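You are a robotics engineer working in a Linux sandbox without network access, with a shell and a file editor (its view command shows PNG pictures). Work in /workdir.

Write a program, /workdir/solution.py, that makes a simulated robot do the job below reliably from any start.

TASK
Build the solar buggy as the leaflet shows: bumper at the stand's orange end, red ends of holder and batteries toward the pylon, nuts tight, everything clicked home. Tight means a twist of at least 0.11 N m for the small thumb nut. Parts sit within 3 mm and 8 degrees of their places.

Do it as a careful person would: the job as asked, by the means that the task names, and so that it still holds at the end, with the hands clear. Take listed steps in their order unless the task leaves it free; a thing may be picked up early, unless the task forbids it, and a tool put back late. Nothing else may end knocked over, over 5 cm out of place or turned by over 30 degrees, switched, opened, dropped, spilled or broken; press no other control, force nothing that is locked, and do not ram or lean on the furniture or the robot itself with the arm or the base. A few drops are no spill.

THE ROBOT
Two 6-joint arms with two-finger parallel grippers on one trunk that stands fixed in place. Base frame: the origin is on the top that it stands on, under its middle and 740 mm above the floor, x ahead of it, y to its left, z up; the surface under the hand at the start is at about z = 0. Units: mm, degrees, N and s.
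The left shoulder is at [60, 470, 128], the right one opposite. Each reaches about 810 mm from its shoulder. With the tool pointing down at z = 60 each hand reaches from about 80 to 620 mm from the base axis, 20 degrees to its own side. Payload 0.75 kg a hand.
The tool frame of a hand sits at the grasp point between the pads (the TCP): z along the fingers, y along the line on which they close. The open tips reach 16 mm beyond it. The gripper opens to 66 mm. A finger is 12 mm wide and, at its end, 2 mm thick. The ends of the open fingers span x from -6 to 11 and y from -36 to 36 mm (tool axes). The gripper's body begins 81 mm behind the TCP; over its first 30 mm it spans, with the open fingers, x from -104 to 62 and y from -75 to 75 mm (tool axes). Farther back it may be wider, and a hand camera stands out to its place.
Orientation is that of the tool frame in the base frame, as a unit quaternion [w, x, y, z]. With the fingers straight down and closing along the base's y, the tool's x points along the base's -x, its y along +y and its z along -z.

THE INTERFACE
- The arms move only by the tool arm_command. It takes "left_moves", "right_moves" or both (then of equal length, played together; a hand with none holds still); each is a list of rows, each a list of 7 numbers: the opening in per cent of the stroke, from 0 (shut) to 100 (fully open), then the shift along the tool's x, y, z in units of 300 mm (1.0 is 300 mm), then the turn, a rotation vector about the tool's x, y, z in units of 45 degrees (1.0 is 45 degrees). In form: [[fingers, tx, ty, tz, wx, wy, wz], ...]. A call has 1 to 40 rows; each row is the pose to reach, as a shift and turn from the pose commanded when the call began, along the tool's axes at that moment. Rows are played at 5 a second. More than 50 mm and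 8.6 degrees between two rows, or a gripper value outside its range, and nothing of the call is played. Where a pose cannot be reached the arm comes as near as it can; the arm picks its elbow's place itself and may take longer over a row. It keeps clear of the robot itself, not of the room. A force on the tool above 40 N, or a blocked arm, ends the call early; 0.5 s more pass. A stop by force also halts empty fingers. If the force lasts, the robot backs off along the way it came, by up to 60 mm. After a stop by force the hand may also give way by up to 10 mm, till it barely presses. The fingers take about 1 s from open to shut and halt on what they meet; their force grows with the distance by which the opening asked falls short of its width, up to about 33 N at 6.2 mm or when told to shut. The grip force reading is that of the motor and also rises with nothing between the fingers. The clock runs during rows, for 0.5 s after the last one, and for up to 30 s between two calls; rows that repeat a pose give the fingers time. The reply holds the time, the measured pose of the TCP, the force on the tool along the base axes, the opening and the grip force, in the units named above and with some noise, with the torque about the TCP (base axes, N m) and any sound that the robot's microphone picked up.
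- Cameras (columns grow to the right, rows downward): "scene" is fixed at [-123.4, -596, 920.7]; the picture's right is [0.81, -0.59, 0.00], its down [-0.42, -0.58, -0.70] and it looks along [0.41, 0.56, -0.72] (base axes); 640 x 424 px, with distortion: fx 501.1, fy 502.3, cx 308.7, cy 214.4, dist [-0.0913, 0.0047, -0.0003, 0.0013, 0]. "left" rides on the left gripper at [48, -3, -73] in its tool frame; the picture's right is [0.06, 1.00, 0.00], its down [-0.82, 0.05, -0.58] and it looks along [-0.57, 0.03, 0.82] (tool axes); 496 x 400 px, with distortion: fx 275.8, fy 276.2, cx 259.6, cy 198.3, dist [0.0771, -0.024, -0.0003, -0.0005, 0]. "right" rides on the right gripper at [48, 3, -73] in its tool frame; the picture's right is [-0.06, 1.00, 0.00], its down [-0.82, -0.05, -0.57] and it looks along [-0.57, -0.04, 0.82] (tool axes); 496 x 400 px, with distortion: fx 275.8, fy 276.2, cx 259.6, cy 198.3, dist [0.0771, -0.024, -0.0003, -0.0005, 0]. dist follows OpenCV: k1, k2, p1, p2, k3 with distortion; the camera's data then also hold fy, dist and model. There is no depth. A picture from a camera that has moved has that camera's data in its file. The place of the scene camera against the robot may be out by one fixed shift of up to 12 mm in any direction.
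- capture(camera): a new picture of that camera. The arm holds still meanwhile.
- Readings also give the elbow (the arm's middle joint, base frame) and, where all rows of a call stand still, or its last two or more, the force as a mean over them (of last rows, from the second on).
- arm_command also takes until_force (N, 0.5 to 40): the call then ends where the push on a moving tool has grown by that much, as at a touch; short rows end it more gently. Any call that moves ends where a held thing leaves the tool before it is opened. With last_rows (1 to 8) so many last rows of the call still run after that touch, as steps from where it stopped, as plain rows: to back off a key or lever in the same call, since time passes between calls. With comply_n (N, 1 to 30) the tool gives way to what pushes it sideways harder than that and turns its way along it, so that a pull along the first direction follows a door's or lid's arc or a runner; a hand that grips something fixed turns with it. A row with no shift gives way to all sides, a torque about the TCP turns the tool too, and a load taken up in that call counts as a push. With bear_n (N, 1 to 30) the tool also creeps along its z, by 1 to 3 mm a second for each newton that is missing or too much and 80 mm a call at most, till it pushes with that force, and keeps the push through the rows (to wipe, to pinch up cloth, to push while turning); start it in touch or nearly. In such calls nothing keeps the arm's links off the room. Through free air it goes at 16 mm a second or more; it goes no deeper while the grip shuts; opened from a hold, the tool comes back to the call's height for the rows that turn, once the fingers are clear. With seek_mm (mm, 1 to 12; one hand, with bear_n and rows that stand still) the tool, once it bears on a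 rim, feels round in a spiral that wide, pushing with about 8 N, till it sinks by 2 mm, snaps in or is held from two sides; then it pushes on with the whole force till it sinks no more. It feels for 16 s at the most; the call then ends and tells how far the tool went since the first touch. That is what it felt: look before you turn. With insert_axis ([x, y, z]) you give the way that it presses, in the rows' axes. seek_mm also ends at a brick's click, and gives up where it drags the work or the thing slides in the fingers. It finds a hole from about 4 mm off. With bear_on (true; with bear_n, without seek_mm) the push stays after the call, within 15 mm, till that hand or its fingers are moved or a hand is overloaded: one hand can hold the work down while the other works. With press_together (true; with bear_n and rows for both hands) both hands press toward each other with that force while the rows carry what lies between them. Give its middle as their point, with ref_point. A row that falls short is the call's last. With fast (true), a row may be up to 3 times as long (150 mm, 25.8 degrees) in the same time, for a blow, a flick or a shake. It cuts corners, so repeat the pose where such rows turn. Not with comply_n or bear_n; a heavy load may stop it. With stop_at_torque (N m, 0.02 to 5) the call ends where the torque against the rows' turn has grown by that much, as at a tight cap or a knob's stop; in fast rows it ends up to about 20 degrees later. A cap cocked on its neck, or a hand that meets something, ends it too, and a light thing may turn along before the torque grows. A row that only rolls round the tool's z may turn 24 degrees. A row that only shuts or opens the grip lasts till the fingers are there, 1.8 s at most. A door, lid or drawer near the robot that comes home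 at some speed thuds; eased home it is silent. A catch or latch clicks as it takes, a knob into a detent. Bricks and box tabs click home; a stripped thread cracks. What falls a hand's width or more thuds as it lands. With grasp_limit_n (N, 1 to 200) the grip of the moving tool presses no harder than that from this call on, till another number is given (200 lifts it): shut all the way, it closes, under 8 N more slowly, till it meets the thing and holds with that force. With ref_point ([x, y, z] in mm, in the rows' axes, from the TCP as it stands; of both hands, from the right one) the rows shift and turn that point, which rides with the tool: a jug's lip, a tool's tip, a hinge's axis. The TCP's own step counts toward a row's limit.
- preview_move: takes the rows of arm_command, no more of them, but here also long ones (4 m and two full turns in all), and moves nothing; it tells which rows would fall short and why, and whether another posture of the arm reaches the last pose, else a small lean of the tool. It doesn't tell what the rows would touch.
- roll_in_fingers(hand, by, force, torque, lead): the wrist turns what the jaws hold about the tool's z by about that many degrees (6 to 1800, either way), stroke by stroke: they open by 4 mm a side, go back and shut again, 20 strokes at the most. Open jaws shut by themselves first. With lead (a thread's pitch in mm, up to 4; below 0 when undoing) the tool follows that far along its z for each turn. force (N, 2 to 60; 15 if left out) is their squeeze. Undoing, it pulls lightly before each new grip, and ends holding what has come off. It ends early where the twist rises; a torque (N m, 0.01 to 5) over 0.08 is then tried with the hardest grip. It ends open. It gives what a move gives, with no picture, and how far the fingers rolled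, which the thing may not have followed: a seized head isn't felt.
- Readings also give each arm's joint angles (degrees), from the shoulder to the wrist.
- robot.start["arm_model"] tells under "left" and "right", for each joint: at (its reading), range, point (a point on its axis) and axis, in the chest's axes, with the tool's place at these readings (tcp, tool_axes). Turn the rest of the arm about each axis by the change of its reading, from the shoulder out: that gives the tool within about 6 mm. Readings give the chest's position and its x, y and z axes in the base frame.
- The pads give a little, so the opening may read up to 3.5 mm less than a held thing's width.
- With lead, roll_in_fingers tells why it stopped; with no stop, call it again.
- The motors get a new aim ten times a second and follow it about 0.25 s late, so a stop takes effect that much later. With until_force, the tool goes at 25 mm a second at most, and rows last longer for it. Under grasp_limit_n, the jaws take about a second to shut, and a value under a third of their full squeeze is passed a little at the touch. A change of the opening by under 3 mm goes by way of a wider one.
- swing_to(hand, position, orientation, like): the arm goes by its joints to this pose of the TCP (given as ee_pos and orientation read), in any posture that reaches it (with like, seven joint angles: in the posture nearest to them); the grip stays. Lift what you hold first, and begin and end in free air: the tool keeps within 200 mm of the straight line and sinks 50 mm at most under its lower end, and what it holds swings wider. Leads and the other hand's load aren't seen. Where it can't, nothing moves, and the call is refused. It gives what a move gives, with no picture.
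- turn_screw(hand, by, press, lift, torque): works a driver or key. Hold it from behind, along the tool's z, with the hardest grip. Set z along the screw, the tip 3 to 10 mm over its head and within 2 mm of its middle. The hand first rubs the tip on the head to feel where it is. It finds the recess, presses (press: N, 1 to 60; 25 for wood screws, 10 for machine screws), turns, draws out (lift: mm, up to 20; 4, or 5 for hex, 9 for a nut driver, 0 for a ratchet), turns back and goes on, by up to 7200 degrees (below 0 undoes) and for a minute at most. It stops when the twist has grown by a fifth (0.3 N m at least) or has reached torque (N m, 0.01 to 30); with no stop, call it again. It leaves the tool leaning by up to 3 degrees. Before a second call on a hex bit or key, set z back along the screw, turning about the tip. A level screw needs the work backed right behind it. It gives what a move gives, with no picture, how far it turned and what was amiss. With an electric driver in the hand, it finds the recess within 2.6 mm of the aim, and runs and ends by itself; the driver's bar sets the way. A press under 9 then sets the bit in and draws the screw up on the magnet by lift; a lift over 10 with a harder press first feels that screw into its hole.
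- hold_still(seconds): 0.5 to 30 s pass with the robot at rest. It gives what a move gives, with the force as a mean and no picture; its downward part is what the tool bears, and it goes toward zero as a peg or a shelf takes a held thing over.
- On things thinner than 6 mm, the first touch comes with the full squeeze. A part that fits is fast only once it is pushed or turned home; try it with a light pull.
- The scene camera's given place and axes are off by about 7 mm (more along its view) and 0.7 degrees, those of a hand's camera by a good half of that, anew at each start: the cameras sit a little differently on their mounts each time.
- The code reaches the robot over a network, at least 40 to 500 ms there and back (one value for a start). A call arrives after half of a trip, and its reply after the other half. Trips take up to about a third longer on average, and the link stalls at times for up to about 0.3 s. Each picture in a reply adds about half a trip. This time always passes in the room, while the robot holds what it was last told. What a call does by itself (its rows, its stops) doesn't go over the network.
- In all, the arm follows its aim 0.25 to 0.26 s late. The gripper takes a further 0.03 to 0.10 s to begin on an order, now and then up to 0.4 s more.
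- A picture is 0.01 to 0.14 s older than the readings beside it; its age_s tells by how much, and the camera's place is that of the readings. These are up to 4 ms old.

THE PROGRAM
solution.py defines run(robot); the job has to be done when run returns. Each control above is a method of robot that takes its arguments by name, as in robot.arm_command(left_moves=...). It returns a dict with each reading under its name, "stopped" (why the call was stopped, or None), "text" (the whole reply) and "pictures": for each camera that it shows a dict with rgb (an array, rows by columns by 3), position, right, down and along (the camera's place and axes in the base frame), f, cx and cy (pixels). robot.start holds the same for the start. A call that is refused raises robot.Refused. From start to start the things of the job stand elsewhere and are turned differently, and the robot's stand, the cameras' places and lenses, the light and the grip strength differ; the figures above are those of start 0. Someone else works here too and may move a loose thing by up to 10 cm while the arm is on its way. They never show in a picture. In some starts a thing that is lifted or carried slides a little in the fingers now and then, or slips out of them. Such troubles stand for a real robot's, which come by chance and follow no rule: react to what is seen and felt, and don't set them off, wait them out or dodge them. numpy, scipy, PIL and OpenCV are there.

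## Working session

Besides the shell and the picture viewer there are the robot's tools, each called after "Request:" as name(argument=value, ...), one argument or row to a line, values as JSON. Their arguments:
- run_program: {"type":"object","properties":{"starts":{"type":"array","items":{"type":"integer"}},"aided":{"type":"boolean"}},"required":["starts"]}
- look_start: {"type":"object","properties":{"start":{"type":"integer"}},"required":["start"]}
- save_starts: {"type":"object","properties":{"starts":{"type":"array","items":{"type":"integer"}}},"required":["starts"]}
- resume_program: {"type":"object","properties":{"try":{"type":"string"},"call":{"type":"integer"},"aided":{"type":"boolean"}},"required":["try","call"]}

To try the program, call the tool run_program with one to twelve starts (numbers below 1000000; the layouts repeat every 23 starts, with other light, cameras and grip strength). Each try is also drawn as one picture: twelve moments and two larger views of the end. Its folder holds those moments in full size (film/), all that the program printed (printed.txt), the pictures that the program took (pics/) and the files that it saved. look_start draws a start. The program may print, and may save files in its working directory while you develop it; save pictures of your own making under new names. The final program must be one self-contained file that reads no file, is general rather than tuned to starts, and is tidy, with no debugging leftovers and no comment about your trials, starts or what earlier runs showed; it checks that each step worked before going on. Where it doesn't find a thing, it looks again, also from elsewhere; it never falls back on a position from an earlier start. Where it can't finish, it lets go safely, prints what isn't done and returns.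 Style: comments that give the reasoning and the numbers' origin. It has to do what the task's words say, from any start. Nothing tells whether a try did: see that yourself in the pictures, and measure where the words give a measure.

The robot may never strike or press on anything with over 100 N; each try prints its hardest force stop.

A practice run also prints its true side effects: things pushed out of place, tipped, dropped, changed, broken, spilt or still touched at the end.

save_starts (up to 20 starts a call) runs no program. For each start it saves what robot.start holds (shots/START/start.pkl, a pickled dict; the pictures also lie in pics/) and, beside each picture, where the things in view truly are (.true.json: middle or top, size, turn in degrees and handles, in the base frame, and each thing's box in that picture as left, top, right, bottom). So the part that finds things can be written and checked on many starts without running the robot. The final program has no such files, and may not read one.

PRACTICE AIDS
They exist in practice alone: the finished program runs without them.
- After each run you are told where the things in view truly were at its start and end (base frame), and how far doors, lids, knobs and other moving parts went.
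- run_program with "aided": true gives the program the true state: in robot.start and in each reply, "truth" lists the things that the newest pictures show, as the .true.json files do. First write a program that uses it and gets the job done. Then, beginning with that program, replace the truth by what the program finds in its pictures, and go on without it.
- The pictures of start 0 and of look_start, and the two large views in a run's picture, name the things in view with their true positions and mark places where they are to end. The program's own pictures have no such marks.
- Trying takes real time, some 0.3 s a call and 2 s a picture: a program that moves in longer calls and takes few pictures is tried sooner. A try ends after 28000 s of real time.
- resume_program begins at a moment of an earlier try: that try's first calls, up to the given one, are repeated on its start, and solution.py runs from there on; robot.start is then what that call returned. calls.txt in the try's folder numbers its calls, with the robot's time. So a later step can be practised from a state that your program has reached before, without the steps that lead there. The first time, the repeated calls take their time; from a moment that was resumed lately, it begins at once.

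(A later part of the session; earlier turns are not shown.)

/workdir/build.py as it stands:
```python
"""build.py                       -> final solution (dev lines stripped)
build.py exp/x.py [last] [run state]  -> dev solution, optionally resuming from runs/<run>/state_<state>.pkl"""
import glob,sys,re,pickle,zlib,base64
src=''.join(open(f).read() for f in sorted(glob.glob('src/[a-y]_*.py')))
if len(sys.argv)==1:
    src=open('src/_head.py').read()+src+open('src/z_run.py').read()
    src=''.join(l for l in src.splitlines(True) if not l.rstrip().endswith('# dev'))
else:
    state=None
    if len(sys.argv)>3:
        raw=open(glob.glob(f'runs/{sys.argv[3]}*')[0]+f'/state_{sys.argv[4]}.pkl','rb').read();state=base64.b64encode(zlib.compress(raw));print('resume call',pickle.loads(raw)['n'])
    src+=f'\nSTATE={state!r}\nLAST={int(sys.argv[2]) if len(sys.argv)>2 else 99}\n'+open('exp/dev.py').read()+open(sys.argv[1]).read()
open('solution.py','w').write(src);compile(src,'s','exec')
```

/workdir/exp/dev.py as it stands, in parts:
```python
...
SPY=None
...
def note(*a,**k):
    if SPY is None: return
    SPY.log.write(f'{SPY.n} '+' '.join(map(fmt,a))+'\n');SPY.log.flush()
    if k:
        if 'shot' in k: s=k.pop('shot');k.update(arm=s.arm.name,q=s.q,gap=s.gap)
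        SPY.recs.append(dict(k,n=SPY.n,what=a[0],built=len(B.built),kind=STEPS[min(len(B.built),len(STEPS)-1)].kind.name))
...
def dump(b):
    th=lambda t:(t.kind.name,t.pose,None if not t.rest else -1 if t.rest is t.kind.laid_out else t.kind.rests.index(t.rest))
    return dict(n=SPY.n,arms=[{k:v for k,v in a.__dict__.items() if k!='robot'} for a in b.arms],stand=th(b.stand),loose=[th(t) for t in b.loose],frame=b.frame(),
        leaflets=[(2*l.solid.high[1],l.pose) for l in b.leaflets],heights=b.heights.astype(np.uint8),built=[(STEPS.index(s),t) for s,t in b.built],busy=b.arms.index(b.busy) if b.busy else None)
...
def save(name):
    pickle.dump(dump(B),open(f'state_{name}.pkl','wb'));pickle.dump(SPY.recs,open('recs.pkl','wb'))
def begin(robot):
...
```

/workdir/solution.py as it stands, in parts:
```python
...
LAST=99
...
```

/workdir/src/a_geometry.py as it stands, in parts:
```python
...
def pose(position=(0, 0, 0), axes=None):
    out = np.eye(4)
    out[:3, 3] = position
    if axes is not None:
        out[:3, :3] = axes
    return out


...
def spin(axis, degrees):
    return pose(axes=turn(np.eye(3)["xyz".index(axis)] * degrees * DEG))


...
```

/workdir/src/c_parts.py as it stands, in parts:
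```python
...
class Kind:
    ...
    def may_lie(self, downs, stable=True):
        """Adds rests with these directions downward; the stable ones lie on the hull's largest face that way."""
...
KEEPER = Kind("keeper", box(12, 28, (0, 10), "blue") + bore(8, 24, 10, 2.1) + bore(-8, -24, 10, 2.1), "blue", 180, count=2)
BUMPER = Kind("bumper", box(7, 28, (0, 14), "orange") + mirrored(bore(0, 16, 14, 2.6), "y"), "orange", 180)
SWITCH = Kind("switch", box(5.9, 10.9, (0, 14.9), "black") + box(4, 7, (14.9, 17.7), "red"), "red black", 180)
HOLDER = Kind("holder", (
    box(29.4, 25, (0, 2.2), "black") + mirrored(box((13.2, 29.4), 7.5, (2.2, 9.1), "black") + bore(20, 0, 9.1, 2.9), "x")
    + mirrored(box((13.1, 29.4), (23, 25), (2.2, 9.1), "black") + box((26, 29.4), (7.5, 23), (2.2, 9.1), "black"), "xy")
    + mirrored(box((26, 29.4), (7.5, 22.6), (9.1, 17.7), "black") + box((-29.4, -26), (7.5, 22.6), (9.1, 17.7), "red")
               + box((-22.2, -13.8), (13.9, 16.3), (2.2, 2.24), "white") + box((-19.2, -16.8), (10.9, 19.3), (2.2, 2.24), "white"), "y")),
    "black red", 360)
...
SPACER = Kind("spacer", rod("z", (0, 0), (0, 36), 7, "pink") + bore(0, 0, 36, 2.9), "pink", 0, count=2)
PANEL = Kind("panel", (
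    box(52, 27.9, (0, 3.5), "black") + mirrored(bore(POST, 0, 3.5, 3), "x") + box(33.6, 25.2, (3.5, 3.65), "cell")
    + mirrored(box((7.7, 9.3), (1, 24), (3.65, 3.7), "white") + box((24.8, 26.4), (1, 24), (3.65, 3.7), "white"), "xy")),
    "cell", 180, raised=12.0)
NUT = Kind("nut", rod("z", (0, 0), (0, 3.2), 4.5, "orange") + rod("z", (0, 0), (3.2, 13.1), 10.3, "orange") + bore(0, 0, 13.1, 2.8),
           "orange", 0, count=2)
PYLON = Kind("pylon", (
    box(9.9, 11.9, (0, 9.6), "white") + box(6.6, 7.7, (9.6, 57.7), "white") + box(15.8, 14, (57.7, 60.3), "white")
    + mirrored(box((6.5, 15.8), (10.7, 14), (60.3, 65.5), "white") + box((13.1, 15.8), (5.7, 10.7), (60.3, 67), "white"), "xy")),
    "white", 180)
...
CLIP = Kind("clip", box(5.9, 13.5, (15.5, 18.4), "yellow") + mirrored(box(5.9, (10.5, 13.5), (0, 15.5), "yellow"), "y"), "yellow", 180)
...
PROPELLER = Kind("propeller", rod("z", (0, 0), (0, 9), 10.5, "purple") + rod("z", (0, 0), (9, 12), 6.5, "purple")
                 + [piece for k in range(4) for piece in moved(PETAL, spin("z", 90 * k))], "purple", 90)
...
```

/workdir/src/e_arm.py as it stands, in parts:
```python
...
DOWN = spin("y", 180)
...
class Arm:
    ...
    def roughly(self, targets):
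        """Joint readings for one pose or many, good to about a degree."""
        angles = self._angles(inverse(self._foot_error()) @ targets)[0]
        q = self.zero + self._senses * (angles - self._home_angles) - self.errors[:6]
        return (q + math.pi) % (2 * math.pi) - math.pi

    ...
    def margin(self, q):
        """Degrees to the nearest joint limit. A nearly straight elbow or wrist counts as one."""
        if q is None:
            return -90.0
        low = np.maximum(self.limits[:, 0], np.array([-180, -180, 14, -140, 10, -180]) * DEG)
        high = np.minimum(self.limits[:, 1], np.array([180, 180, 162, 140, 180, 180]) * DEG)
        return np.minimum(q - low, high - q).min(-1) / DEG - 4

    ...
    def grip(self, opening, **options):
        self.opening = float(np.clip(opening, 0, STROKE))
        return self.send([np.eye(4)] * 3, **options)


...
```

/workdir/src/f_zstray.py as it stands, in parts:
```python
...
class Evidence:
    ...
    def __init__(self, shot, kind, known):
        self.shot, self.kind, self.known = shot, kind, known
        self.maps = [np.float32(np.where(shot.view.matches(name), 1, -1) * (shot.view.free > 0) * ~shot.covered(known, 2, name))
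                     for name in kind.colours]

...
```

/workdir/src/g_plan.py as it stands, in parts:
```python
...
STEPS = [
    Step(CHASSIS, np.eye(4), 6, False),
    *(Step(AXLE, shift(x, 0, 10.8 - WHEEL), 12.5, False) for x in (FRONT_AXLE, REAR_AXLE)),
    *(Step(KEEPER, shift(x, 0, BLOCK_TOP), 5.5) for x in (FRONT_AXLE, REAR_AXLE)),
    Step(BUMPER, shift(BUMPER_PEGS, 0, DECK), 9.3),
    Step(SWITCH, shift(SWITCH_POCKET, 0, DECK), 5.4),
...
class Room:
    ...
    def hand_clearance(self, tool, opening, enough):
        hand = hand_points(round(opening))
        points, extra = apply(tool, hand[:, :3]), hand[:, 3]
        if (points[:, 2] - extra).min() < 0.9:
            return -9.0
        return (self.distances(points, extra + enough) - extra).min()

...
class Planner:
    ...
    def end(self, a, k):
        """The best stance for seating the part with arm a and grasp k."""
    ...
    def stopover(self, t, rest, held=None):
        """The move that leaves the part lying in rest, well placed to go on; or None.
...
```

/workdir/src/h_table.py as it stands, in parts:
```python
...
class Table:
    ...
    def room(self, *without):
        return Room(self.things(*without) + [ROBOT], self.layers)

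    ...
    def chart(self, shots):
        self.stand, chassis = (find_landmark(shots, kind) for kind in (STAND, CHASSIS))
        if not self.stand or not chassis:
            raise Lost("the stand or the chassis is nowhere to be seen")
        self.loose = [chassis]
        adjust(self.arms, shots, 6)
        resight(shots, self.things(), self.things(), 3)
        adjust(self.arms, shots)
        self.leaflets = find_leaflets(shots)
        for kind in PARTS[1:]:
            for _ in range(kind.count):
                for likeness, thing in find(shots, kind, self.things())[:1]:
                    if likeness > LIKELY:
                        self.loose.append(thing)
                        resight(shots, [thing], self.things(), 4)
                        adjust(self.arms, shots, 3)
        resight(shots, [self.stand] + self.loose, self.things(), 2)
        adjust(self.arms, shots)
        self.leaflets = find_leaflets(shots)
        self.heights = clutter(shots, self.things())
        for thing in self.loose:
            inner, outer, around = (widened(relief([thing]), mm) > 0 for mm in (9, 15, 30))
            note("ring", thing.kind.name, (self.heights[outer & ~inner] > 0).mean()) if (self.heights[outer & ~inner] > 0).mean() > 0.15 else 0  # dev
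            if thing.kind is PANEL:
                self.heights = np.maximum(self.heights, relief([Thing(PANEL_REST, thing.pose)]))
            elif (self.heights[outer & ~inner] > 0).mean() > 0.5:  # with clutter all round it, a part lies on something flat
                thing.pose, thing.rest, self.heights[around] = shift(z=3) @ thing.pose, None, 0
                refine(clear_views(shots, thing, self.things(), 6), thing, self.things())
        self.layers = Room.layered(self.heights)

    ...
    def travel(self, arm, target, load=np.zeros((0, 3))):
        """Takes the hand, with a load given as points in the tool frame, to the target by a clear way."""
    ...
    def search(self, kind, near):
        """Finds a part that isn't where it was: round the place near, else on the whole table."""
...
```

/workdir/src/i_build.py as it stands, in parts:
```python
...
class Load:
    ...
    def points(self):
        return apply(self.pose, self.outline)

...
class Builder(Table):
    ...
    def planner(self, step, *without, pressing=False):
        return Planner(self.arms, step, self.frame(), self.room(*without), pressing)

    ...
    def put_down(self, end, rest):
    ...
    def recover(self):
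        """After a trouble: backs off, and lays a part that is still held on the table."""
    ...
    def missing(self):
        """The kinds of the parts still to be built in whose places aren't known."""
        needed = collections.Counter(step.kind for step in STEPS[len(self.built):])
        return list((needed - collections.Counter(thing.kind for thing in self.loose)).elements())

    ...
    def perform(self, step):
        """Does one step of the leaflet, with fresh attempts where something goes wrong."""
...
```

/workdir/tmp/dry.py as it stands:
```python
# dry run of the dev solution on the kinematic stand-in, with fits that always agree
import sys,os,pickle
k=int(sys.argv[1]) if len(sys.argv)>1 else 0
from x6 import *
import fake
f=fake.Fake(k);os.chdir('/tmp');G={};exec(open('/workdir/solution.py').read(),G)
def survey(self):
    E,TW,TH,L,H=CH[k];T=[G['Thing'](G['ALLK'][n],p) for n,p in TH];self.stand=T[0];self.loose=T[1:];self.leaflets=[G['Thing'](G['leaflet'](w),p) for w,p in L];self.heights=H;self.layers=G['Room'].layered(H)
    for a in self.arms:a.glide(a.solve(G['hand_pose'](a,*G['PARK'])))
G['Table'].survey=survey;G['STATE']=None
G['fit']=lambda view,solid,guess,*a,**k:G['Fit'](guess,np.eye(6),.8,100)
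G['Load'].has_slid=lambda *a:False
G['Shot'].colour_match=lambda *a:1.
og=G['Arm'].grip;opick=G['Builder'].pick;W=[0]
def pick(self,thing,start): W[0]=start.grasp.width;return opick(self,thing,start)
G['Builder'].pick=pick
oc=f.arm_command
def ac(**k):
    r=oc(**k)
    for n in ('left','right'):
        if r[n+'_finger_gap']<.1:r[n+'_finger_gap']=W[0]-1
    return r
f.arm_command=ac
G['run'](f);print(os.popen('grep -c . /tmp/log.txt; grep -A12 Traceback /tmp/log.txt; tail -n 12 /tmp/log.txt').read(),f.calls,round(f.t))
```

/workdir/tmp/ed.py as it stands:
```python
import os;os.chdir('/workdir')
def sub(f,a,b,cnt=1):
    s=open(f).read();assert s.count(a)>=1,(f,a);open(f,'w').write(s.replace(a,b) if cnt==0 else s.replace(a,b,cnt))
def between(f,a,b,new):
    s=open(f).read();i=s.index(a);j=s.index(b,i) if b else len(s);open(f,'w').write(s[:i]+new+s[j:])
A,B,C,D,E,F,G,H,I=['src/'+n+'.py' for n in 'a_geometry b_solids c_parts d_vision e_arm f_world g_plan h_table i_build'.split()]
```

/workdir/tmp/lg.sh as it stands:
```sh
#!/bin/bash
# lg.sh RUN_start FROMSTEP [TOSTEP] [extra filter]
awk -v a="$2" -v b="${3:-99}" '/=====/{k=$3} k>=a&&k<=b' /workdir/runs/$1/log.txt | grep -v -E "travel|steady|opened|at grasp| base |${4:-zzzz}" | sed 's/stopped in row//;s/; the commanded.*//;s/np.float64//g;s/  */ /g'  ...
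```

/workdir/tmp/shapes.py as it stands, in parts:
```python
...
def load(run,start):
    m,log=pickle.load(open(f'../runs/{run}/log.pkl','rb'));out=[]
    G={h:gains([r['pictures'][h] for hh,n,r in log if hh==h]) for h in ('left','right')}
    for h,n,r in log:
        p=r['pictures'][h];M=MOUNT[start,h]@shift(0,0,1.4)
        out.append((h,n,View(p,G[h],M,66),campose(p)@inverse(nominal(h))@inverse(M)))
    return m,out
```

```bash
cd /workdir; sed -i 's/mean() > 0.5:  # with clutter/mean() > 0.4:  # with clutter/' src/h_table.py; cat > exp/flip.py <<'EOF'
import os
def tipped_rest(kind,down):
    n=len(kind.rests);kind.may_lie([np.array(down,float)],stable=np.abs(down).max()==1);r=kind.rests.pop();r.stable=False;return r
X,Y,Zd=(1,0,0),(0,1,0),(0,0,1)
FLIPS={23+5:[(KEEPER,[X,Zd]),(BUMPER,[X]),(SWITCH,[Y])],
       23+12:[(SWITCH,[X,Zd]),(HOLDER,[X]),(SPACER,[X]),(NUT,[X,Zd])],
       23+2:[(HOLDER,[X,Zd]),(NUT,[X]),(PYLON,[X]),(CLIP,[X])],
       23+19:[(PANEL,[(0.978,0,0.208)]),(CLIP,[X,Zd]),(PYLON,[Y]),(PROPELLER,None)]}
def flip(b,kind,downs):
    step=next(s for s in STEPS if s.kind is kind);thing=min([t for t in b.loose if t.kind is kind],key=lambda t:t.pose[0,3])
    for down in downs or [None]*3:
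        rest=tipped_rest(kind,down) if down else kind.rests[0]
        move=b.planner(step,thing).stopover(thing.pose,rest)
        note('FLIP',kind.name,down,bool(move) and (move.cost,move.end.part[:3,3].round()))
        if not move: return
        b.pick(thing,move.start)
        if down: b.put_down(move.end,rest)
        else:
            arm=b.busy;P=move.end.part[:3,3]+[0,0,110]
            tools=[pose(P)@spin('z',a)@spin('y',l)@DOWN@spin('z',f) for a in range(0,360,20) for l in (100,95,90) for f in (0,180)]
            tools=[t for t in tools if arm.margin(arm.roughly(t))>3 and b.room().hand_clearance(t,30,30)>20]
            b.travel(arm,min(tools,key=lambda t:-t[2,2]),b.load.points());arm.grip(50);b.load=None;b.last_seen=P
        b.search(kind,b.last_seen);thing=b.loose[-1]
        if not down and thing.pose[2,2]<0: return
def run(robot):
    try:
        b=begin(robot);start=int(os.getcwd().split('start')[-1]) if 'start' in os.getcwd() else 0
        for kind,downs in FLIPS.get(start,[]):
            try: flip(b,kind,downs)
            except Trouble as t:
                note('FLIP TROUBLE',t);b.recover()
                for k in b.missing(): b.search(k,b.last_seen)
        save(0)
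        for step in STEPS[len(b.built):LAST]:
            note('=====',len(b.built),step.kind.name,'t',round(SPY.t),'real',round(time.time()-SPY.t0))
            b.perform(step);save(len(b.built))
        note('DONE','t',round(SPY.t),'real',round(time.time()-SPY.t0))
    except Exception:
        note(traceback.format_exc()[-900:]);pickle.dump(SPY.recs,open('recs.pkl','wb'))
EOF
python3 build.py exp/flip.py 99; cd tmp; export OMP_NUM_THREADS=1 OPENBLAS_NUM_THREADS=1
python3 - <<'EOF'
from ed import *
sub('tmp/dry.py',"T=[G['Thing'](G['ALLK'][n],p) for n,p in TH]","T=[G['Thing'](G['ALLK'][n],p,*([None] if n=='battery' and p[2,3]>1 else [])) for n,p in TH]")
sub('tmp/dry.py',"G['Shot'].colour_match","""def loc(shots,kind,known,H,near=None): return .8,G['Thing'](kind,G['pose'](np.r_[near[:2],0])@LASTP[0],kind.rests[0])
LASTP=[np.eye(4)];G['locate']=loc
G['Shot'].colour_match""")
EOF
(python3 dry.py 4 | cut -c1-200; grep -E "plan|carry|TROUBLE|travel" /tmp/log.txt | cut -c1-120 | sed 's/  */ /g' | grep -v "travel [123] -" | head -70)
```

```text
482
649 Traceback (most recent call last):
  File "<string>", line 2578, in run
  File "<string>", line 2481, in perform
  File "<string>", line 2466, in advance
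  File "<string>", line 2184, in plan
Lost: there is no way to bring the propeller to its place

644 base 0.80 100 [0. 0. 0.] [0. 0. 0.]
644 off [ 0.01 10.5  -0.01] [0. 0. 0.]
645 in [-0.08  0.47  0.01] [0 0 0] 20 
646 pressed [-9.37 -6.46 -3.66] [0 0 0] 20 
648 opened [0. 0. 0.] 33.00
649 Traceback (most recent call last):
  File "<string>", line 2578, in run
  File "<string>", line 2481, in perform
  File "<string>", line 2466, in advance
  File "<string>", line 2184, in plan
Lost: there is no way to bring the propeller to its place

 493 1278
2 plan chassis right seat 6.05 [479.86 -24.8 ] [343.86 -58.99] 66 66 [10. 10.] [ 3.38 0. 18.16]
12 carry [69. 44. 49. 71. 97. 98. 96.]
24 plan axle right seat 2.18 [201.48 51.97] [ 343.92 -144.49] 24 20 [0. 0.] [ 0. -3.6 34.6]
33 travel 3 2.47
46 plan axle left seat 3.50 [297.01 148.6 ] [343.79 37.51] 24 17.60 [0. 0.] [ 0. -3.6 34.6]
70 plan keeper left 0.00 10.73 [164.47 162.22] [150. 0.] 36 36 [0. 0.] [ 0. -3.6 17. ]
80 travel 2 1.20
88 plan keeper right seat 0.91 [149.16 0.32] [ 343.92 -144.49] 36 36 [0. 0.] [ 0. 3.6 17. ]
99 carry [59. 38. 37. 37. 37. 81. 95.]
118 plan keeper left seat 1.24 [569.8 326.35] [343.79 37.51] 36 36 [0. 0.] [ 0. 3.6 17. ]
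129 carry [63. 41. 47. 44. 37. 37. 85.]
148 plan bumper left 0.00 25.48 [341.12 217.41] [130. 60.] 66.00 66.00 [0. 0.] [-3.6 0. 19. ]
158 carry [56. 39. 39. 39. 39. 39. 41.]
165 plan bumper right seat 14.55 [129.3 61.17] [ 343.94 -166.39] 66.00 59.80 [20. 20.] [-10.17 0. 20.92]
176 carry [70. 45. 45. 45. 53. 88. 88.]
196 plan switch right seat 2.17 [ 231.91 -130.54] [ 343.91 -119.19] 34 34 [0. 0.] [-3.6 0. 24.5]
206 carry [ 62. 45. 45. 64. 82. 89. 112.]
224 plan holder left drag 22.50 [674.52 192.24] [649.52 235.54] 12 12 [40. 40.] [-5.24 9.08 20.29]
257 plan holder left 0.00 16.44 [649.52 235.54] [150. 0.] 62 62 [10. 10.] [-23.98 0. 17.66]
257 travel 3 3.60
270 carry [69. 60. 60. 38. 38. 38. 40.]
277 plan holder right seat 1.80 [149.53 -1.84] [343.86 -56.39] 27 27 [0. 0.] [13.9 0. 19.5]
288 carry [ 62. 40. 60. 60. 74. 106. 107.]
309 plan battery left seat 8.84 [505.59 366.74] [360.87 -56.38] 26 17.80 [ 0. 15.] [-3.6 0. 20. ]
320 carry [61. 51. 62. 42. 42. 46. 86.]
332 plan battery left 0.00 21.10 [392.94 59.85] [150. 0.] 62 62 [0. 0.] [ 0. -3.6 18. ]
343 carry [82. 43. 39. 38. 38. 38. 40.]
350 plan battery right seat 8.16 [149.76 1.15] [326.85 -56.41] 26 17.80 [ 0. 15.] [ 3.6 0. 20. ]
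361 carry [62. 41. 41. 42. 42. 65. 86.]
380 plan spacer right seat 1.05 [222.7 -73.13] [343.89 -98.39] 26 26 [0. 0.] [ 3.48 -0.93 34. ]
389 carry [ 74. 54. 60. 80. 101. 121. 134.]
400 plan spacer right seat 1.37 [ 281.44 -238.82] [343.83 -14.39] 26 26 [0. 0.] [-0.93 3.48 34. ]
409 carry [ 69. 54. 54. 54. 54. 83. 134.]
420 plan panel right seat 1.07 [ 475.95 -214.83] [343.86 -56.39] 66.00 66.00 [0. 0.] [-3.6 0. 12.7]
431 carry [ 68. 92. 93. 95. 100. 100. 113.]
442 plan nut right seat 0.99 [ 384.52 -199.9 ] [343.89 -98.39] 32.60 32.60 [0. 0.] [ 0. 0. 20.]
454 carry [ 59. 70. 80. 80. 85. 107. 120.]
480 plan nut right seat 1.21 [ 363.96 -339.92] [343.83 -14.39] 32.60 32.60 [0. 0.] [ 0. 0. 20.]
490 carry [ 55. 40. 40. 40. 40. 76. 120.]
522 plan pylon right seat 3.97 [ 400.07 -133.67] [343.81 9.61] 40 40 [0. 0.] [ 3.6 0. 66. ]
556 plan motor right seat 6.52 [ 314.78 -351.01] [343.81 9.61] 31.80 31.80 [0. 0.] [ 3.6 0. 19.5]
566 carry [ 52. 40. 40. 40. 40. 79. 135.]
576 plan clip right seat 4.91 [ 238.92 -335.31] [343.81 9.61] 39 39 [10. 10.] [-5.28 0. 22.22]
586 carry [ 53. 43. 43. 43. 43. 83. 138.]
608 plan propeller right 0.00 12.30 [ 382.27 -469.25] [170. -20.] 33 33 [0. 0.] [ 1.69 -3.18 24.4 ]
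620 carry [57. 44. 43. 43. 43. 43. 44.]
627 plan propeller left seat 2.51 [169.49 -21.76] [343.8 27.11] 33 33 [10. 85.] [ 5.34 2.84 23.56]
639 carry [ 65. 49. 60. 63. 65. 76. 112.]
 File "<string>", line 2184, in plan
```

Request:
run_program(
  starts=[4,7,11,14,10,17,1,13,28,35,25,42],
  aided=false,
)

```text
start 4: the simulator could not run this start; take another

start 7: the program ran to its end; ended at 2060 s after 849 calls; force stops 1, the hardest at 40 N; side effects: none; picture: runs/029_start7/film.png
truly, at the start (base frame, mm): buggy chassis middle [444.0, 67.0, 28.0], turned -96.0 degrees; wheel axle middle [213.0, 73.0, 22.0], turned 140.0 degrees; wheel axle middle [266.0, 361.0, 22.0], turned -5.0 degrees; panel spacer middle [524.0, -203.0, 18.0], turned -175.0 degrees; panel spacer middle [363.0, -273.0, 18.0], turned 64.0 degrees; roof panel middle [465.0, -168.0, 14.0], turned -92.0 degrees; buggy motor middle [287.0, -90.0, 8.0], turned -149.0 degrees; axle keeper middle [132.0, 306.0, 5.0], turned -145.0 degrees; axle keeper middle [646.0, 338.0, 5.0], turned -110.0 degrees; bumper middle [479.0, 280.0, 7.0], turned -60.0 degrees; twin cell holder middle [376.0, 265.0, 9.0], turned -74.0 degrees; solar battery middle [394.0, 370.0, 7.0], turned 86.0 degrees; solar battery middle [509.0, 170.0, 7.0], turned -88.0 degrees; switch block middle [216.0, -39.0, 9.0], turned 7.0 degrees; small thumb nut middle [297.0, -147.0, 7.0], turned 137.0 degrees; small thumb nut middle [397.0, -232.0, 7.0], turned -32.0 degrees
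truly, at the end (base frame, mm): buggy chassis middle [335.0, 40.0, 48.0], turned -90.0 degrees; wheel axle middle [335.0, -46.0, 31.0], turned -90.0 degrees; wheel axle middle [335.0, 136.0, 31.0], turned 90.0 degrees; panel spacer middle [335.0, 83.0, 42.0], turned -99.0 degrees; roof panel middle [335.0, 41.0, 62.0], turned -90.0 degrees; buggy motor middle [335.0, 112.0, 92.0], turned 180.0 degrees; axle keeper middle [335.0, -46.0, 43.0], turned 90.0 degrees; axle keeper middle [335.0, 136.0, 43.0], turned -90.0 degrees; bumper middle [335.0, -68.0, 31.0], turned 90.0 degrees; twin cell holder middle [335.0, 42.0, 33.0], turned -90.0 degrees; solar battery middle [320.0, 42.0, 34.0], turned -90.0 degrees; small thumb nut middle [335.0, 84.0, 70.0], turned 70.0 degrees; small thumb nut middle [335.0, 0.0, 70.0], turned 141.0 degrees; motor pylon middle [335.0, 108.0, 58.0], turned 90.0 degrees; saddle clip middle [335.0, 108.0, 94.0], turned 91.0 degrees; pusher propeller middle [335.0, 131.0, 92.0], turned 0.0 degrees
stopped in row 3 (right hand): the force on the tool passed its limit at 40 N (the readings are from after the stop); the commanded pose is now the measured one; trying again

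start 11: the simulator could not run this start; take another

start 14: the simulator could not run this start; take another

start 10: the program ran to its end; ended at 1358 s after 548 calls; force stops 0; side effects: none; picture: runs/029_start10/film.png
truly, at the start (base frame, mm): buggy chassis middle [383.0, 55.0, 28.0], turned -98.0 degrees; wheel axle middle [203.0, -21.0, 22.0], turned -145.0 degrees; wheel axle middle [138.0, 85.0, 22.0], turned 84.0 degrees; panel spacer middle [204.0, -110.0, 18.0], turned -27.0 degrees; panel spacer middle [521.0, -300.0, 18.0], turned -156.0 degrees; roof panel middle [441.0, -153.0, 14.0], turned -94.0 degrees; buggy motor middle [373.0, -225.0, 8.0], turned 150.0 degrees; axle keeper middle [246.0, 333.0, 5.0], turned 127.0 degrees; axle keeper middle [188.0, 182.0, 5.0], turned 152.0 degrees; bumper middle [267.0, 252.0, 7.0], turned 86.0 degrees; twin cell holder middle [393.0, 245.0, 9.0], turned -67.0 degrees; solar battery middle [467.0, 131.0, 7.0], turned 107.0 degrees; solar battery middle [323.0, 228.0, 7.0], turned 96.0 degrees; switch block middle [411.0, -386.0, 9.0], turned -125.0 degrees; small thumb nut middle [246.0, -151.0, 7.0], turned -166.0 degrees; small thumb nut middle [241.0, -250.0, 7.0], turned 51.0 degrees
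truly, at the end (base frame, mm): buggy chassis middle [285.0, 40.0, 48.0], turned -90.0 degrees; wheel axle middle [285.0, -46.0, 31.0], turned 90.0 degrees; wheel axle middle [286.0, 136.0, 31.0], turned 90.0 degrees; panel spacer middle [521.0, -300.0, 18.0], turned -156.0 degrees; roof panel middle [441.0, -153.0, 14.0], turned -94.0 degrees; buggy motor middle [373.0, -225.0, 8.0], turned 150.0 degrees; axle keeper middle [285.0, 136.0, 43.0], turned 90.0 degrees; axle keeper middle [285.0, -46.0, 43.0], turned 90.0 degrees; twin cell holder middle [128.0, 75.0, 17.0], turned 32.0 degrees; solar battery middle [118.0, 91.0, 7.0], turned -151.0 degrees; solar battery middle [323.0, 228.0, 7.0], turned 96.0 degrees; switch block middle [285.0, -21.0, 33.0], turned -90.0 degrees; small thumb nut middle [246.0, -151.0, 7.0], turned -166.0 degrees; small thumb nut middle [241.0, -250.0, 7.0], turned 51.0 degrees; motor pylon middle [348.0, -153.0, 34.0], turned 7.0 degrees; saddle clip middle [454.0, -262.0, 10.0], turned -13.0 degrees
the axle isn't where it was; trying again
the holder won't go into its place; trying again
the holder isn't where it was; trying again
stopped in row 17 (left hand): the held thing left the tool; the commanded pose is now the measured one; trying again
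the holder won't go into its place; trying again
the holder isn't where it was; trying again

start 17: the program ran to its end; ended at 2006 s after 856 calls; force stops 0; side effects: none; picture: runs/029_start17/film.png
truly, at the start (base frame, mm): buggy chassis middle [463.0, -28.0, 28.0], turned -88.0 degrees; wheel axle middle [263.0, 176.0, 22.0], turned 110.0 degrees; wheel axle middle [152.0, 72.0, 22.0], turned 61.0 degrees; panel spacer middle [186.0, 7.0, 18.0], turned 159.0 degrees; panel spacer middle [186.0, -146.0, 18.0], turned 108.0 degrees; roof panel middle [481.0, -218.0, 14.0], turned -85.0 degrees; axle keeper middle [628.0, 180.0, 5.0], turned -69.0 degrees; axle keeper middle [465.0, 357.0, 5.0], turned 16.0 degrees; bumper middle [279.0, 304.0, 7.0], turned 160.0 degrees; twin cell holder middle [459.0, 144.0, 9.0], turned -102.0 degrees; solar battery middle [573.0, 332.0, 7.0], turned 89.0 degrees; solar battery middle [384.0, 105.0, 7.0], turned -97.0 degrees; switch block middle [404.0, -244.0, 9.0], turned 80.0 degrees; small thumb nut middle [217.0, -36.0, 7.0], turned -104.0 degrees; small thumb nut middle [222.0, -199.0, 7.0], turned 135.0 degrees; motor pylon middle [382.0, -168.0, 34.0], turned 81.0 degrees
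truly, at the end (base frame, mm): buggy chassis middle [335.0, -60.0, 48.0], turned -90.0 degrees; wheel axle middle [335.0, 36.0, 31.0], turned -90.0 degrees; wheel axle middle [334.0, -146.0, 31.0], turned 90.0 degrees; panel spacer middle [335.0, -16.0, 42.0], turned 141.0 degrees; panel spacer middle [335.0, -100.0, 42.0], turned -31.0 degrees; roof panel middle [335.0, -58.0, 62.0], turned 90.0 degrees; axle keeper middle [335.0, 36.0, 43.0], turned -90.0 degrees; axle keeper middle [335.0, -146.0, 43.0], turned 90.0 degrees; bumper middle [335.0, -168.0, 31.0], turned 90.0 degrees; twin cell holder middle [335.0, -58.0, 33.0], turned -91.0 degrees; solar battery middle [320.0, -58.0, 34.0], turned -90.0 degrees; switch block middle [335.0, -121.0, 33.0], turned 90.0 degrees; small thumb nut middle [335.0, -100.0, 70.0], turned -143.0 degrees; small thumb nut middle [335.0, -16.0, 70.0], turned -39.0 degrees; motor pylon middle [335.0, 8.0, 58.0], turned -90.0 degrees; saddle clip middle [335.0, 8.0, 94.0], turned -89.0 degrees
the pylon isn't where it was; trying again

start 1: the program ran to its end; ended at 2141 s after 882 calls; force stops 0; side effects: none; picture: runs/029_start1/film.png
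truly, at the start (base frame, mm): buggy chassis middle [449.0, 7.0, 28.0], turned -103.0 degrees; wheel axle middle [157.0, -133.0, 22.0], turned -82.0 degrees; wheel axle middle [304.0, 239.0, 22.0], turned 166.0 degrees; panel spacer middle [477.0, -365.0, 18.0], turned 167.0 degrees; panel spacer middle [228.0, -270.0, 18.0], turned -127.0 degrees; roof panel middle [485.0, -182.0, 14.0], turned -87.0 degrees; buggy motor middle [273.0, -277.0, 8.0], turned 169.0 degrees; axle keeper middle [209.0, -41.0, 5.0], turned -32.0 degrees; axle keeper middle [598.0, 244.0, 5.0], turned -84.0 degrees; bumper middle [378.0, 266.0, 7.0], turned -139.0 degrees; twin cell holder middle [478.0, 184.0, 9.0], turned -88.0 degrees; solar battery middle [662.0, 305.0, 7.0], turned 37.0 degrees; solar battery middle [257.0, 59.0, 7.0], turned 113.0 degrees; switch block middle [591.0, -260.0, 9.0], turned 88.0 degrees; small thumb nut middle [287.0, -185.0, 7.0], turned 142.0 degrees; small thumb nut middle [259.0, -129.0, 7.0], turned -133.0 degrees
truly, at the end (base frame, mm): buggy chassis middle [335.0, -10.0, 48.0], turned -90.0 degrees; wheel axle middle [336.0, -97.0, 31.0], turned 91.0 degrees; wheel axle middle [336.0, 86.0, 31.0], turned 90.0 degrees; panel spacer middle [335.0, -50.0, 42.0], turned -48.0 degrees; panel spacer middle [335.0, 33.0, 42.0], turned 120.0 degrees; roof panel middle [335.0, -9.0, 62.0], turned -90.0 degrees; buggy motor middle [336.0, 61.0, 92.0], turned -179.0 degrees; axle keeper middle [335.0, -96.0, 43.0], turned 90.0 degrees; axle keeper middle [335.0, 86.0, 43.0], turned 90.0 degrees; bumper middle [335.0, -118.0, 31.0], turned 90.0 degrees; twin cell holder middle [335.0, -8.0, 33.0], turned -90.0 degrees; solar battery middle [320.0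, -8.0, 34.0], turned -90.0 degrees; switch block middle [336.0, -71.0, 33.0], turned -90.0 degrees; small thumb nut middle [335.0, 34.0, 70.0], turned -109.0 degrees; small thumb nut middle [335.0, -50.0, 70.0], turned 2.0 degrees; motor pylon middle [335.0, 58.0, 58.0], turned 90.0 degrees
the pylon isn't where it was; trying again

start 13: the program ran to its end; ended at 1863 s after 783 calls; force stops 0; side effects: none; picture: runs/029_start13/film.png
truly, at the start (base frame, mm): buggy chassis middle [405.0, -60.0, 28.0], turned -90.0 degrees; wheel axle middle [112.0, -24.0, 22.0], turned 20.0 degrees; wheel axle middle [85.0, 136.0, 22.0], turned 139.0 degrees; panel spacer middle [118.0, -112.0, 18.0], turned -68.0 degrees; panel spacer middle [168.0, 70.0, 18.0], turned -132.0 degrees; roof panel middle [443.0, -242.0, 14.0], turned -88.0 degrees; buggy motor middle [295.0, -289.0, 8.0], turned 142.0 degrees; axle keeper middle [210.0, -43.0, 5.0], turned -92.0 degrees; axle keeper middle [259.0, 165.0, 5.0], turned 143.0 degrees; twin cell holder middle [409.0, 147.0, 9.0], turned 40.0 degrees; solar battery middle [439.0, 353.0, 7.0], turned -44.0 degrees; solar battery middle [554.0, 236.0, 7.0], turned -176.0 degrees; switch block middle [169.0, -109.0, 9.0], turned -24.0 degrees; small thumb nut middle [168.0, -175.0, 7.0], turned 67.0 degrees; small thumb nut middle [95.0, -258.0, 7.0], turned -1.0 degrees; motor pylon middle [232.0, -231.0, 34.0], turned 29.0 degrees
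truly, at the end (base frame, mm): buggy chassis middle [285.0, -60.0, 48.0], turned -90.0 degrees; wheel axle middle [284.0, -146.0, 31.0], turned -90.0 degrees; wheel axle middle [285.0, 36.0, 31.0], turned -90.0 degrees; panel spacer middle [285.0, -100.0, 42.0], turned 27.0 degrees; roof panel middle [284.0, -58.0, 62.0], turned 90.0 degrees; axle keeper middle [285.0, -146.0, 43.0], turned 90.0 degrees; axle keeper middle [284.0, 36.0, 43.0], turned 90.0 degrees; bumper middle [285.0, -168.0, 31.0], turned 89.0 degrees; twin cell holder middle [285.0, -58.0, 33.0], turned -90.0 degrees; solar battery middle [270.0, -58.0, 34.0], turned -90.0 degrees; small thumb nut middle [285.0, -100.0, 70.0], turned 158.0 degrees; small thumb nut middle [285.0, -16.0, 70.0], turned 97.0 degrees; motor pylon middle [285.0, 8.0, 58.0], turned 90.0 degrees; saddle clip middle [285.0, 8.0, 94.0], turned -91.0 degrees; pusher propeller middle [284.0, 31.0, 92.0], turned -179.0 degrees; cell rest middle [445.0, 232.0, 3.0], turned -90.0 degrees
stopped in row 4 (left hand): the held thing left the tool; the commanded pose is now the measured one; trying again

start 28: the program ran to its end; ended at 928 s after 408 calls; force stops 0; side effects: buggy panel is still touched; picture: runs/029_start28/film.png
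truly, at the start (base frame, mm): buggy chassis middle [471.0, 47.0, 28.0], turned -85.0 degrees; wheel axle middle [235.0, 3.0, 22.0], turned 150.0 degrees; wheel axle middle [142.0, 148.0, 22.0], turned -158.0 degrees; panel spacer middle [267.0, -322.0, 18.0], turned 59.0 degrees; panel spacer middle [240.0, -230.0, 18.0], turned 174.0 degrees; roof panel middle [485.0, -138.0, 14.0], turned -90.0 degrees; buggy motor middle [389.0, -258.0, 8.0], turned 177.0 degrees; axle keeper middle [503.0, 423.0, 5.0], turned 35.0 degrees; axle keeper middle [291.0, 335.0, 5.0], turned -40.0 degrees; bumper middle [385.0, 276.0, 7.0], turned -105.0 degrees; twin cell holder middle [492.0, 230.0, 9.0], turned -103.0 degrees; solar battery middle [369.0, 212.0, 7.0], turned -152.0 degrees; solar battery middle [273.0, 246.0, 7.0], turned 74.0 degrees; switch block middle [349.0, -147.0, 9.0], turned 99.0 degrees; small thumb nut middle [378.0, -194.0, 7.0], turned -135.0 degrees; small thumb nut middle [280.0, -243.0, 7.0], turned -86.0 degrees
truly, at the end (base frame, mm): buggy chassis middle [335.0, 40.0, 48.0], turned -90.0 degrees; wheel axle middle [335.0, -45.0, 31.0], turned -90.0 degrees; wheel axle middle [336.0, 136.0, 31.0], turned -90.0 degrees; panel spacer middle [335.0, 84.0, 42.0], turned -67.0 degrees; panel spacer middle [335.0, 1.0, 42.0], turned 52.0 degrees; roof panel middle [334.0, 41.0, 110.0], turned -90.0 degrees; buggy motor middle [389.0, -258.0, 8.0], turned 177.0 degrees; axle keeper middle [335.0, -46.0, 43.0], turned 90.0 degrees; axle keeper middle [335.0, 136.0, 43.0], turned -89.0 degrees; bumper middle [335.0, -68.0, 31.0], turned -90.0 degrees; twin cell holder middle [335.0, 42.0, 33.0], turned -89.0 degrees; solar battery middle [350.0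, 43.0, 34.0], turned -89.0 degrees; solar battery middle [320.0, 42.0, 34.0], turned -88.0 degrees; small thumb nut middle [378.0, -194.0, 7.0], turned -135.0 degrees; small thumb nut middle [280.0, -243.0, 7.0], turned -86.0 degrees; motor pylon middle [282.0, -171.0, 34.0], turned 61.0 degrees
the axle isn't where it was; trying again
the buggy can't be made out; trying again

start 35: the simulator could not run this start; take another

start 25: the simulator could not run this start; take another

start 42: the program ran to its end; ended at 289 s after 133 calls; force stops 0; side effects: none; picture: runs/029_start42/film.png
truly, at the start (base frame, mm): buggy chassis middle [455.0, 40.0, 28.0], turned -90.0 degrees; wheel axle middle [209.0, 14.0, 22.0], turned 171.0 degrees; wheel axle middle [260.0, 281.0, 22.0], turned 121.0 degrees; panel spacer middle [392.0, 89.0, 18.0], turned 138.0 degrees; panel spacer middle [311.0, -273.0, 18.0], turned 55.0 degrees; roof panel middle [483.0, -144.0, 14.0], turned -88.0 degrees; buggy motor middle [442.0, -239.0, 8.0], turned 153.0 degrees; axle keeper middle [391.0, 279.0, 5.0], turned 12.0 degrees; axle keeper middle [214.0, 115.0, 5.0], turned 76.0 degrees; bumper middle [267.0, 390.0, 7.0], turned 147.0 degrees; twin cell holder middle [482.0, 210.0, 9.0], turned -106.0 degrees; solar battery middle [409.0, 199.0, 7.0], turned -174.0 degrees; solar battery middle [519.0, 416.0, 7.0], turned 17.0 degrees; switch block middle [384.0, -195.0, 9.0], turned 57.0 degrees; small thumb nut middle [221.0, -91.0, 7.0], turned -60.0 degrees; small thumb nut middle [150.0, -270.0, 7.0], turned 125.0 degrees
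truly, at the end (base frame, mm): buggy chassis middle [455.0, 40.0, 28.0], turned -90.0 degrees; wheel axle middle [209.0, 14.0, 22.0], turned 171.0 degrees; wheel axle middle [260.0, 281.0, 22.0], turned 121.0 degrees; panel spacer middle [392.0, 89.0, 18.0], turned 138.0 degrees; panel spacer middle [311.0, -273.0, 18.0], turned 55.0 degrees; roof panel middle [44.0, -139.0, 2.0], turned -179.0 degrees; buggy motor middle [442.0, -239.0, 8.0], turned 153.0 degrees; axle keeper middle [391.0, 279.0, 5.0], turned 12.0 degrees; axle keeper middle [214.0, 115.0, 5.0], turned 76.0 degrees; bumper middle [267.0, 390.0, 7.0], turned 147.0 degrees; twin cell holder middle [482.0, 210.0, 9.0], turned -106.0 degrees; solar battery middle [409.0, 199.0, 7.0], turned -174.0 degrees; solar battery middle [519.0, 416.0, 7.0], turned 17.0 degrees; switch block middle [384.0, -195.0, 9.0], turned 57.0 degrees; small thumb nut middle [221.0, -91.0, 7.0], turned -60.0 degrees; small thumb nut middle [150.0, -270.0, 7.0], turned 125.0 degrees
```

```bash
cd /workdir; ls runs | grep 029; for s in 4 11 14 35 25; do echo == $s; ls runs/029_start$s 2>/dev/null | head -3; tail -n 2 runs/029_start$s/log.txt 2>/dev/null| cut -c1-200; done; for s in 7 17 1 13; do echo == $s; grep -E "TROUBLE|search|DONE|SLID|slid|dragged|  ! .*[a-z]{4} [a-z]+ [a-z]+ [a-z]+ force" runs/029_start$s/log.txt | sed 's/  */ /g'| cut -c1-170; done
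```

```text
029_start1
029_start10
029_start11
029_start13
029_start14
029_start17
029_start25
029_start28
029_start35
029_start4
029_start42
029_start7
== 4
log.txt
pics
printed.txt
== 11
log.txt
pics
printed.txt
== 14
log.txt
pics
printed.txt
== 35
log.txt
pics
printed.txt
== 25
log.txt
pics
printed.txt
== 7
157 dragged [ 1.26 -2.96 0.98] [ 8.9 -2.5 3.7]
176 search keeper 0.93 (array([582., 381., 5.]), 0, True)
504 TROUBLE stopped in row 3 (right hand): the force on the tool passed its limit at 40 N (the readings are from after the stop); the commanded pose is now the measured o
568 search nut 0.88 (array([335., 3., 72.]), 1, False)
849 DONE t 2060 real 2513
== 17
102 SLID [0.36] 166 [-0.4 0.08 2.18] [-0.08 -2.76 0.17]
109 slid near the seat
111 SLID [0.28] 156 [ 3.23 0.09 -3.18] [-0.24 4.86 0.97]
118 slid near the seat
120 SLID [0.34] 156 [-1.99 -0.16 -3.64] [-0.04 -3.11 0.33]
125 slid near the seat
127 SLID [0.41] 163 [-2.26 -0.02 -2.11] [-0.14 -2.35 -0.05]
181 SLID [0.87 0.87 0.4 0.65] 81 [ 0.07 -0.02 1.89] [-0.24 -0.42 0.03]
224 SLID [0.87 0.81 0.86 0.85] 97 [-1.34 -0.06 2.89] [-0.06 3.54 0.31]
256 TROUBLE the pylon isn't where it was [ 380.28 -159.48 115.16]
273 search pylon 0.77 (array([ 365., -217., 13.]), 84, True)
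780 SLID [0.91 0.92 0.73 0.86] 32 [-0.36 -0.06 3.7 ] [0.12 0.94 0.29]
856 DONE t 2006 real 2501
== 1
716 TROUBLE the pylon isn't where it was [ 419. -165.62 115.06]
733 search pylon 0.70 (array([ 423., -146., 34.]), 0, True)
== 13
733 TROUBLE stopped in row 4 (left hand): the held thing left the tool; the commanded pose is now the measured one [ 111.89 -114.18 34. ]
753 search propeller 0.82 (array([ 115., -126., 6.]), 0, True)
783 DONE t 1863 real 2379
```

```bash
cd /workdir; W=170 tmp/lg.sh 029_start42 0 | head; grep -v -E "travel|steady|opened|at grasp" runs/029_start42/log.txt | sed 's/np.float64//g;s/np.float32//g;s/  */ /g' | cut -c1-190 | tail -n 42
```

```text
50 chart [('chassis', 467, 40), ('axle', 220, 14), ('axle', 270, 282), ('panel', 495, -143), ('propeller', 470, -347), ('keeper', 402, 281), ('keeper', 224, 115), ('holde
50 FLIP panel (0.978, 0, 0.208) ((33.0389460889288), array([ 112., -140., 52.]))
52 hover 0.67 0.60 363 [0.39 1.13 1.48]
54 hover 0.60 0.39 499 [-0.1 -0.28 1.53]
59 shut 54.90 56 [-0.12 -0.71 0.6 ]
61 in hand [0.51 0.51 0.51 0.16 0.73] 29 [ 1.31 0.01 -2.78] [-0.06 13. 0.2 ]
61 carry [ 77. 106. 79. 76. 81. 80. 76.]
65 put down [ 3.15 -1.94 -3.04]
124 candidate [206. 132. 3.] [((0.0), 180, (203.0), (127.0), (16.0))]
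124 candidate [342. 484. 59.] [((0.04), 106, (342.0), (507.0), (53.0))]
50 chart [('chassis', 467, 40), ('axle', 220, 14), ('axle', 270, 282), ('panel', 495, -143), ('propeller', 470, -347), ('keeper', 402, 281), ('keeper', 224, 115), ('holder', 493, 212), ('bat
50 FLIP panel (0.978, 0, 0.208) ((33.0389460889288), array([ 112., -140., 52.]))
52 hover 0.67 0.60 363 [0.39 1.13 1.48]
54 hover 0.60 0.39 499 [-0.1 -0.28 1.53]
59 shut 54.90 56 [-0.12 -0.71 0.6 ]
61 in hand [0.51 0.51 0.51 0.16 0.73] 29 [ 1.31 0.01 -2.78] [-0.06 13. 0.2 ]
61 carry [ 77. 106. 79. 76. 81. 80. 76.]
65 put down [ 3.15 -1.94 -3.04]
124 candidate [206. 132. 3.] [((0.0), 180, (203.0), (127.0), (16.0))]
124 candidate [342. 484. 59.] [((0.04), 106, (342.0), (507.0), (53.0))]
124 candidate [390. 284. 3.] [((0.0), 180, (391.0), (279.0), (8.0))]
133 candidate [356.59 567.28 13. ] [((0.0), 180, (358.0), (562.0), (18.0))]
133 search panel 0.00 None
133 Traceback (most recent call last):
 File "solution.py", line 2571, in run
 try: flip(b,kind,downs)
 ~~~~^^^^^^^^^^^^^^
 File "solution.py", line 2565, in flip
 b.search(kind,b.last_seen);thing=b.loose[-1]
 ~~~~~~~~^^^^^^^^^^^^^^^^^^
 File "solution.py", line 2084, in search
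 raise Lost("the %s is nowhere to be seen" % kind.name)
<run_path>.Lost: the panel is nowhere to be seen
```

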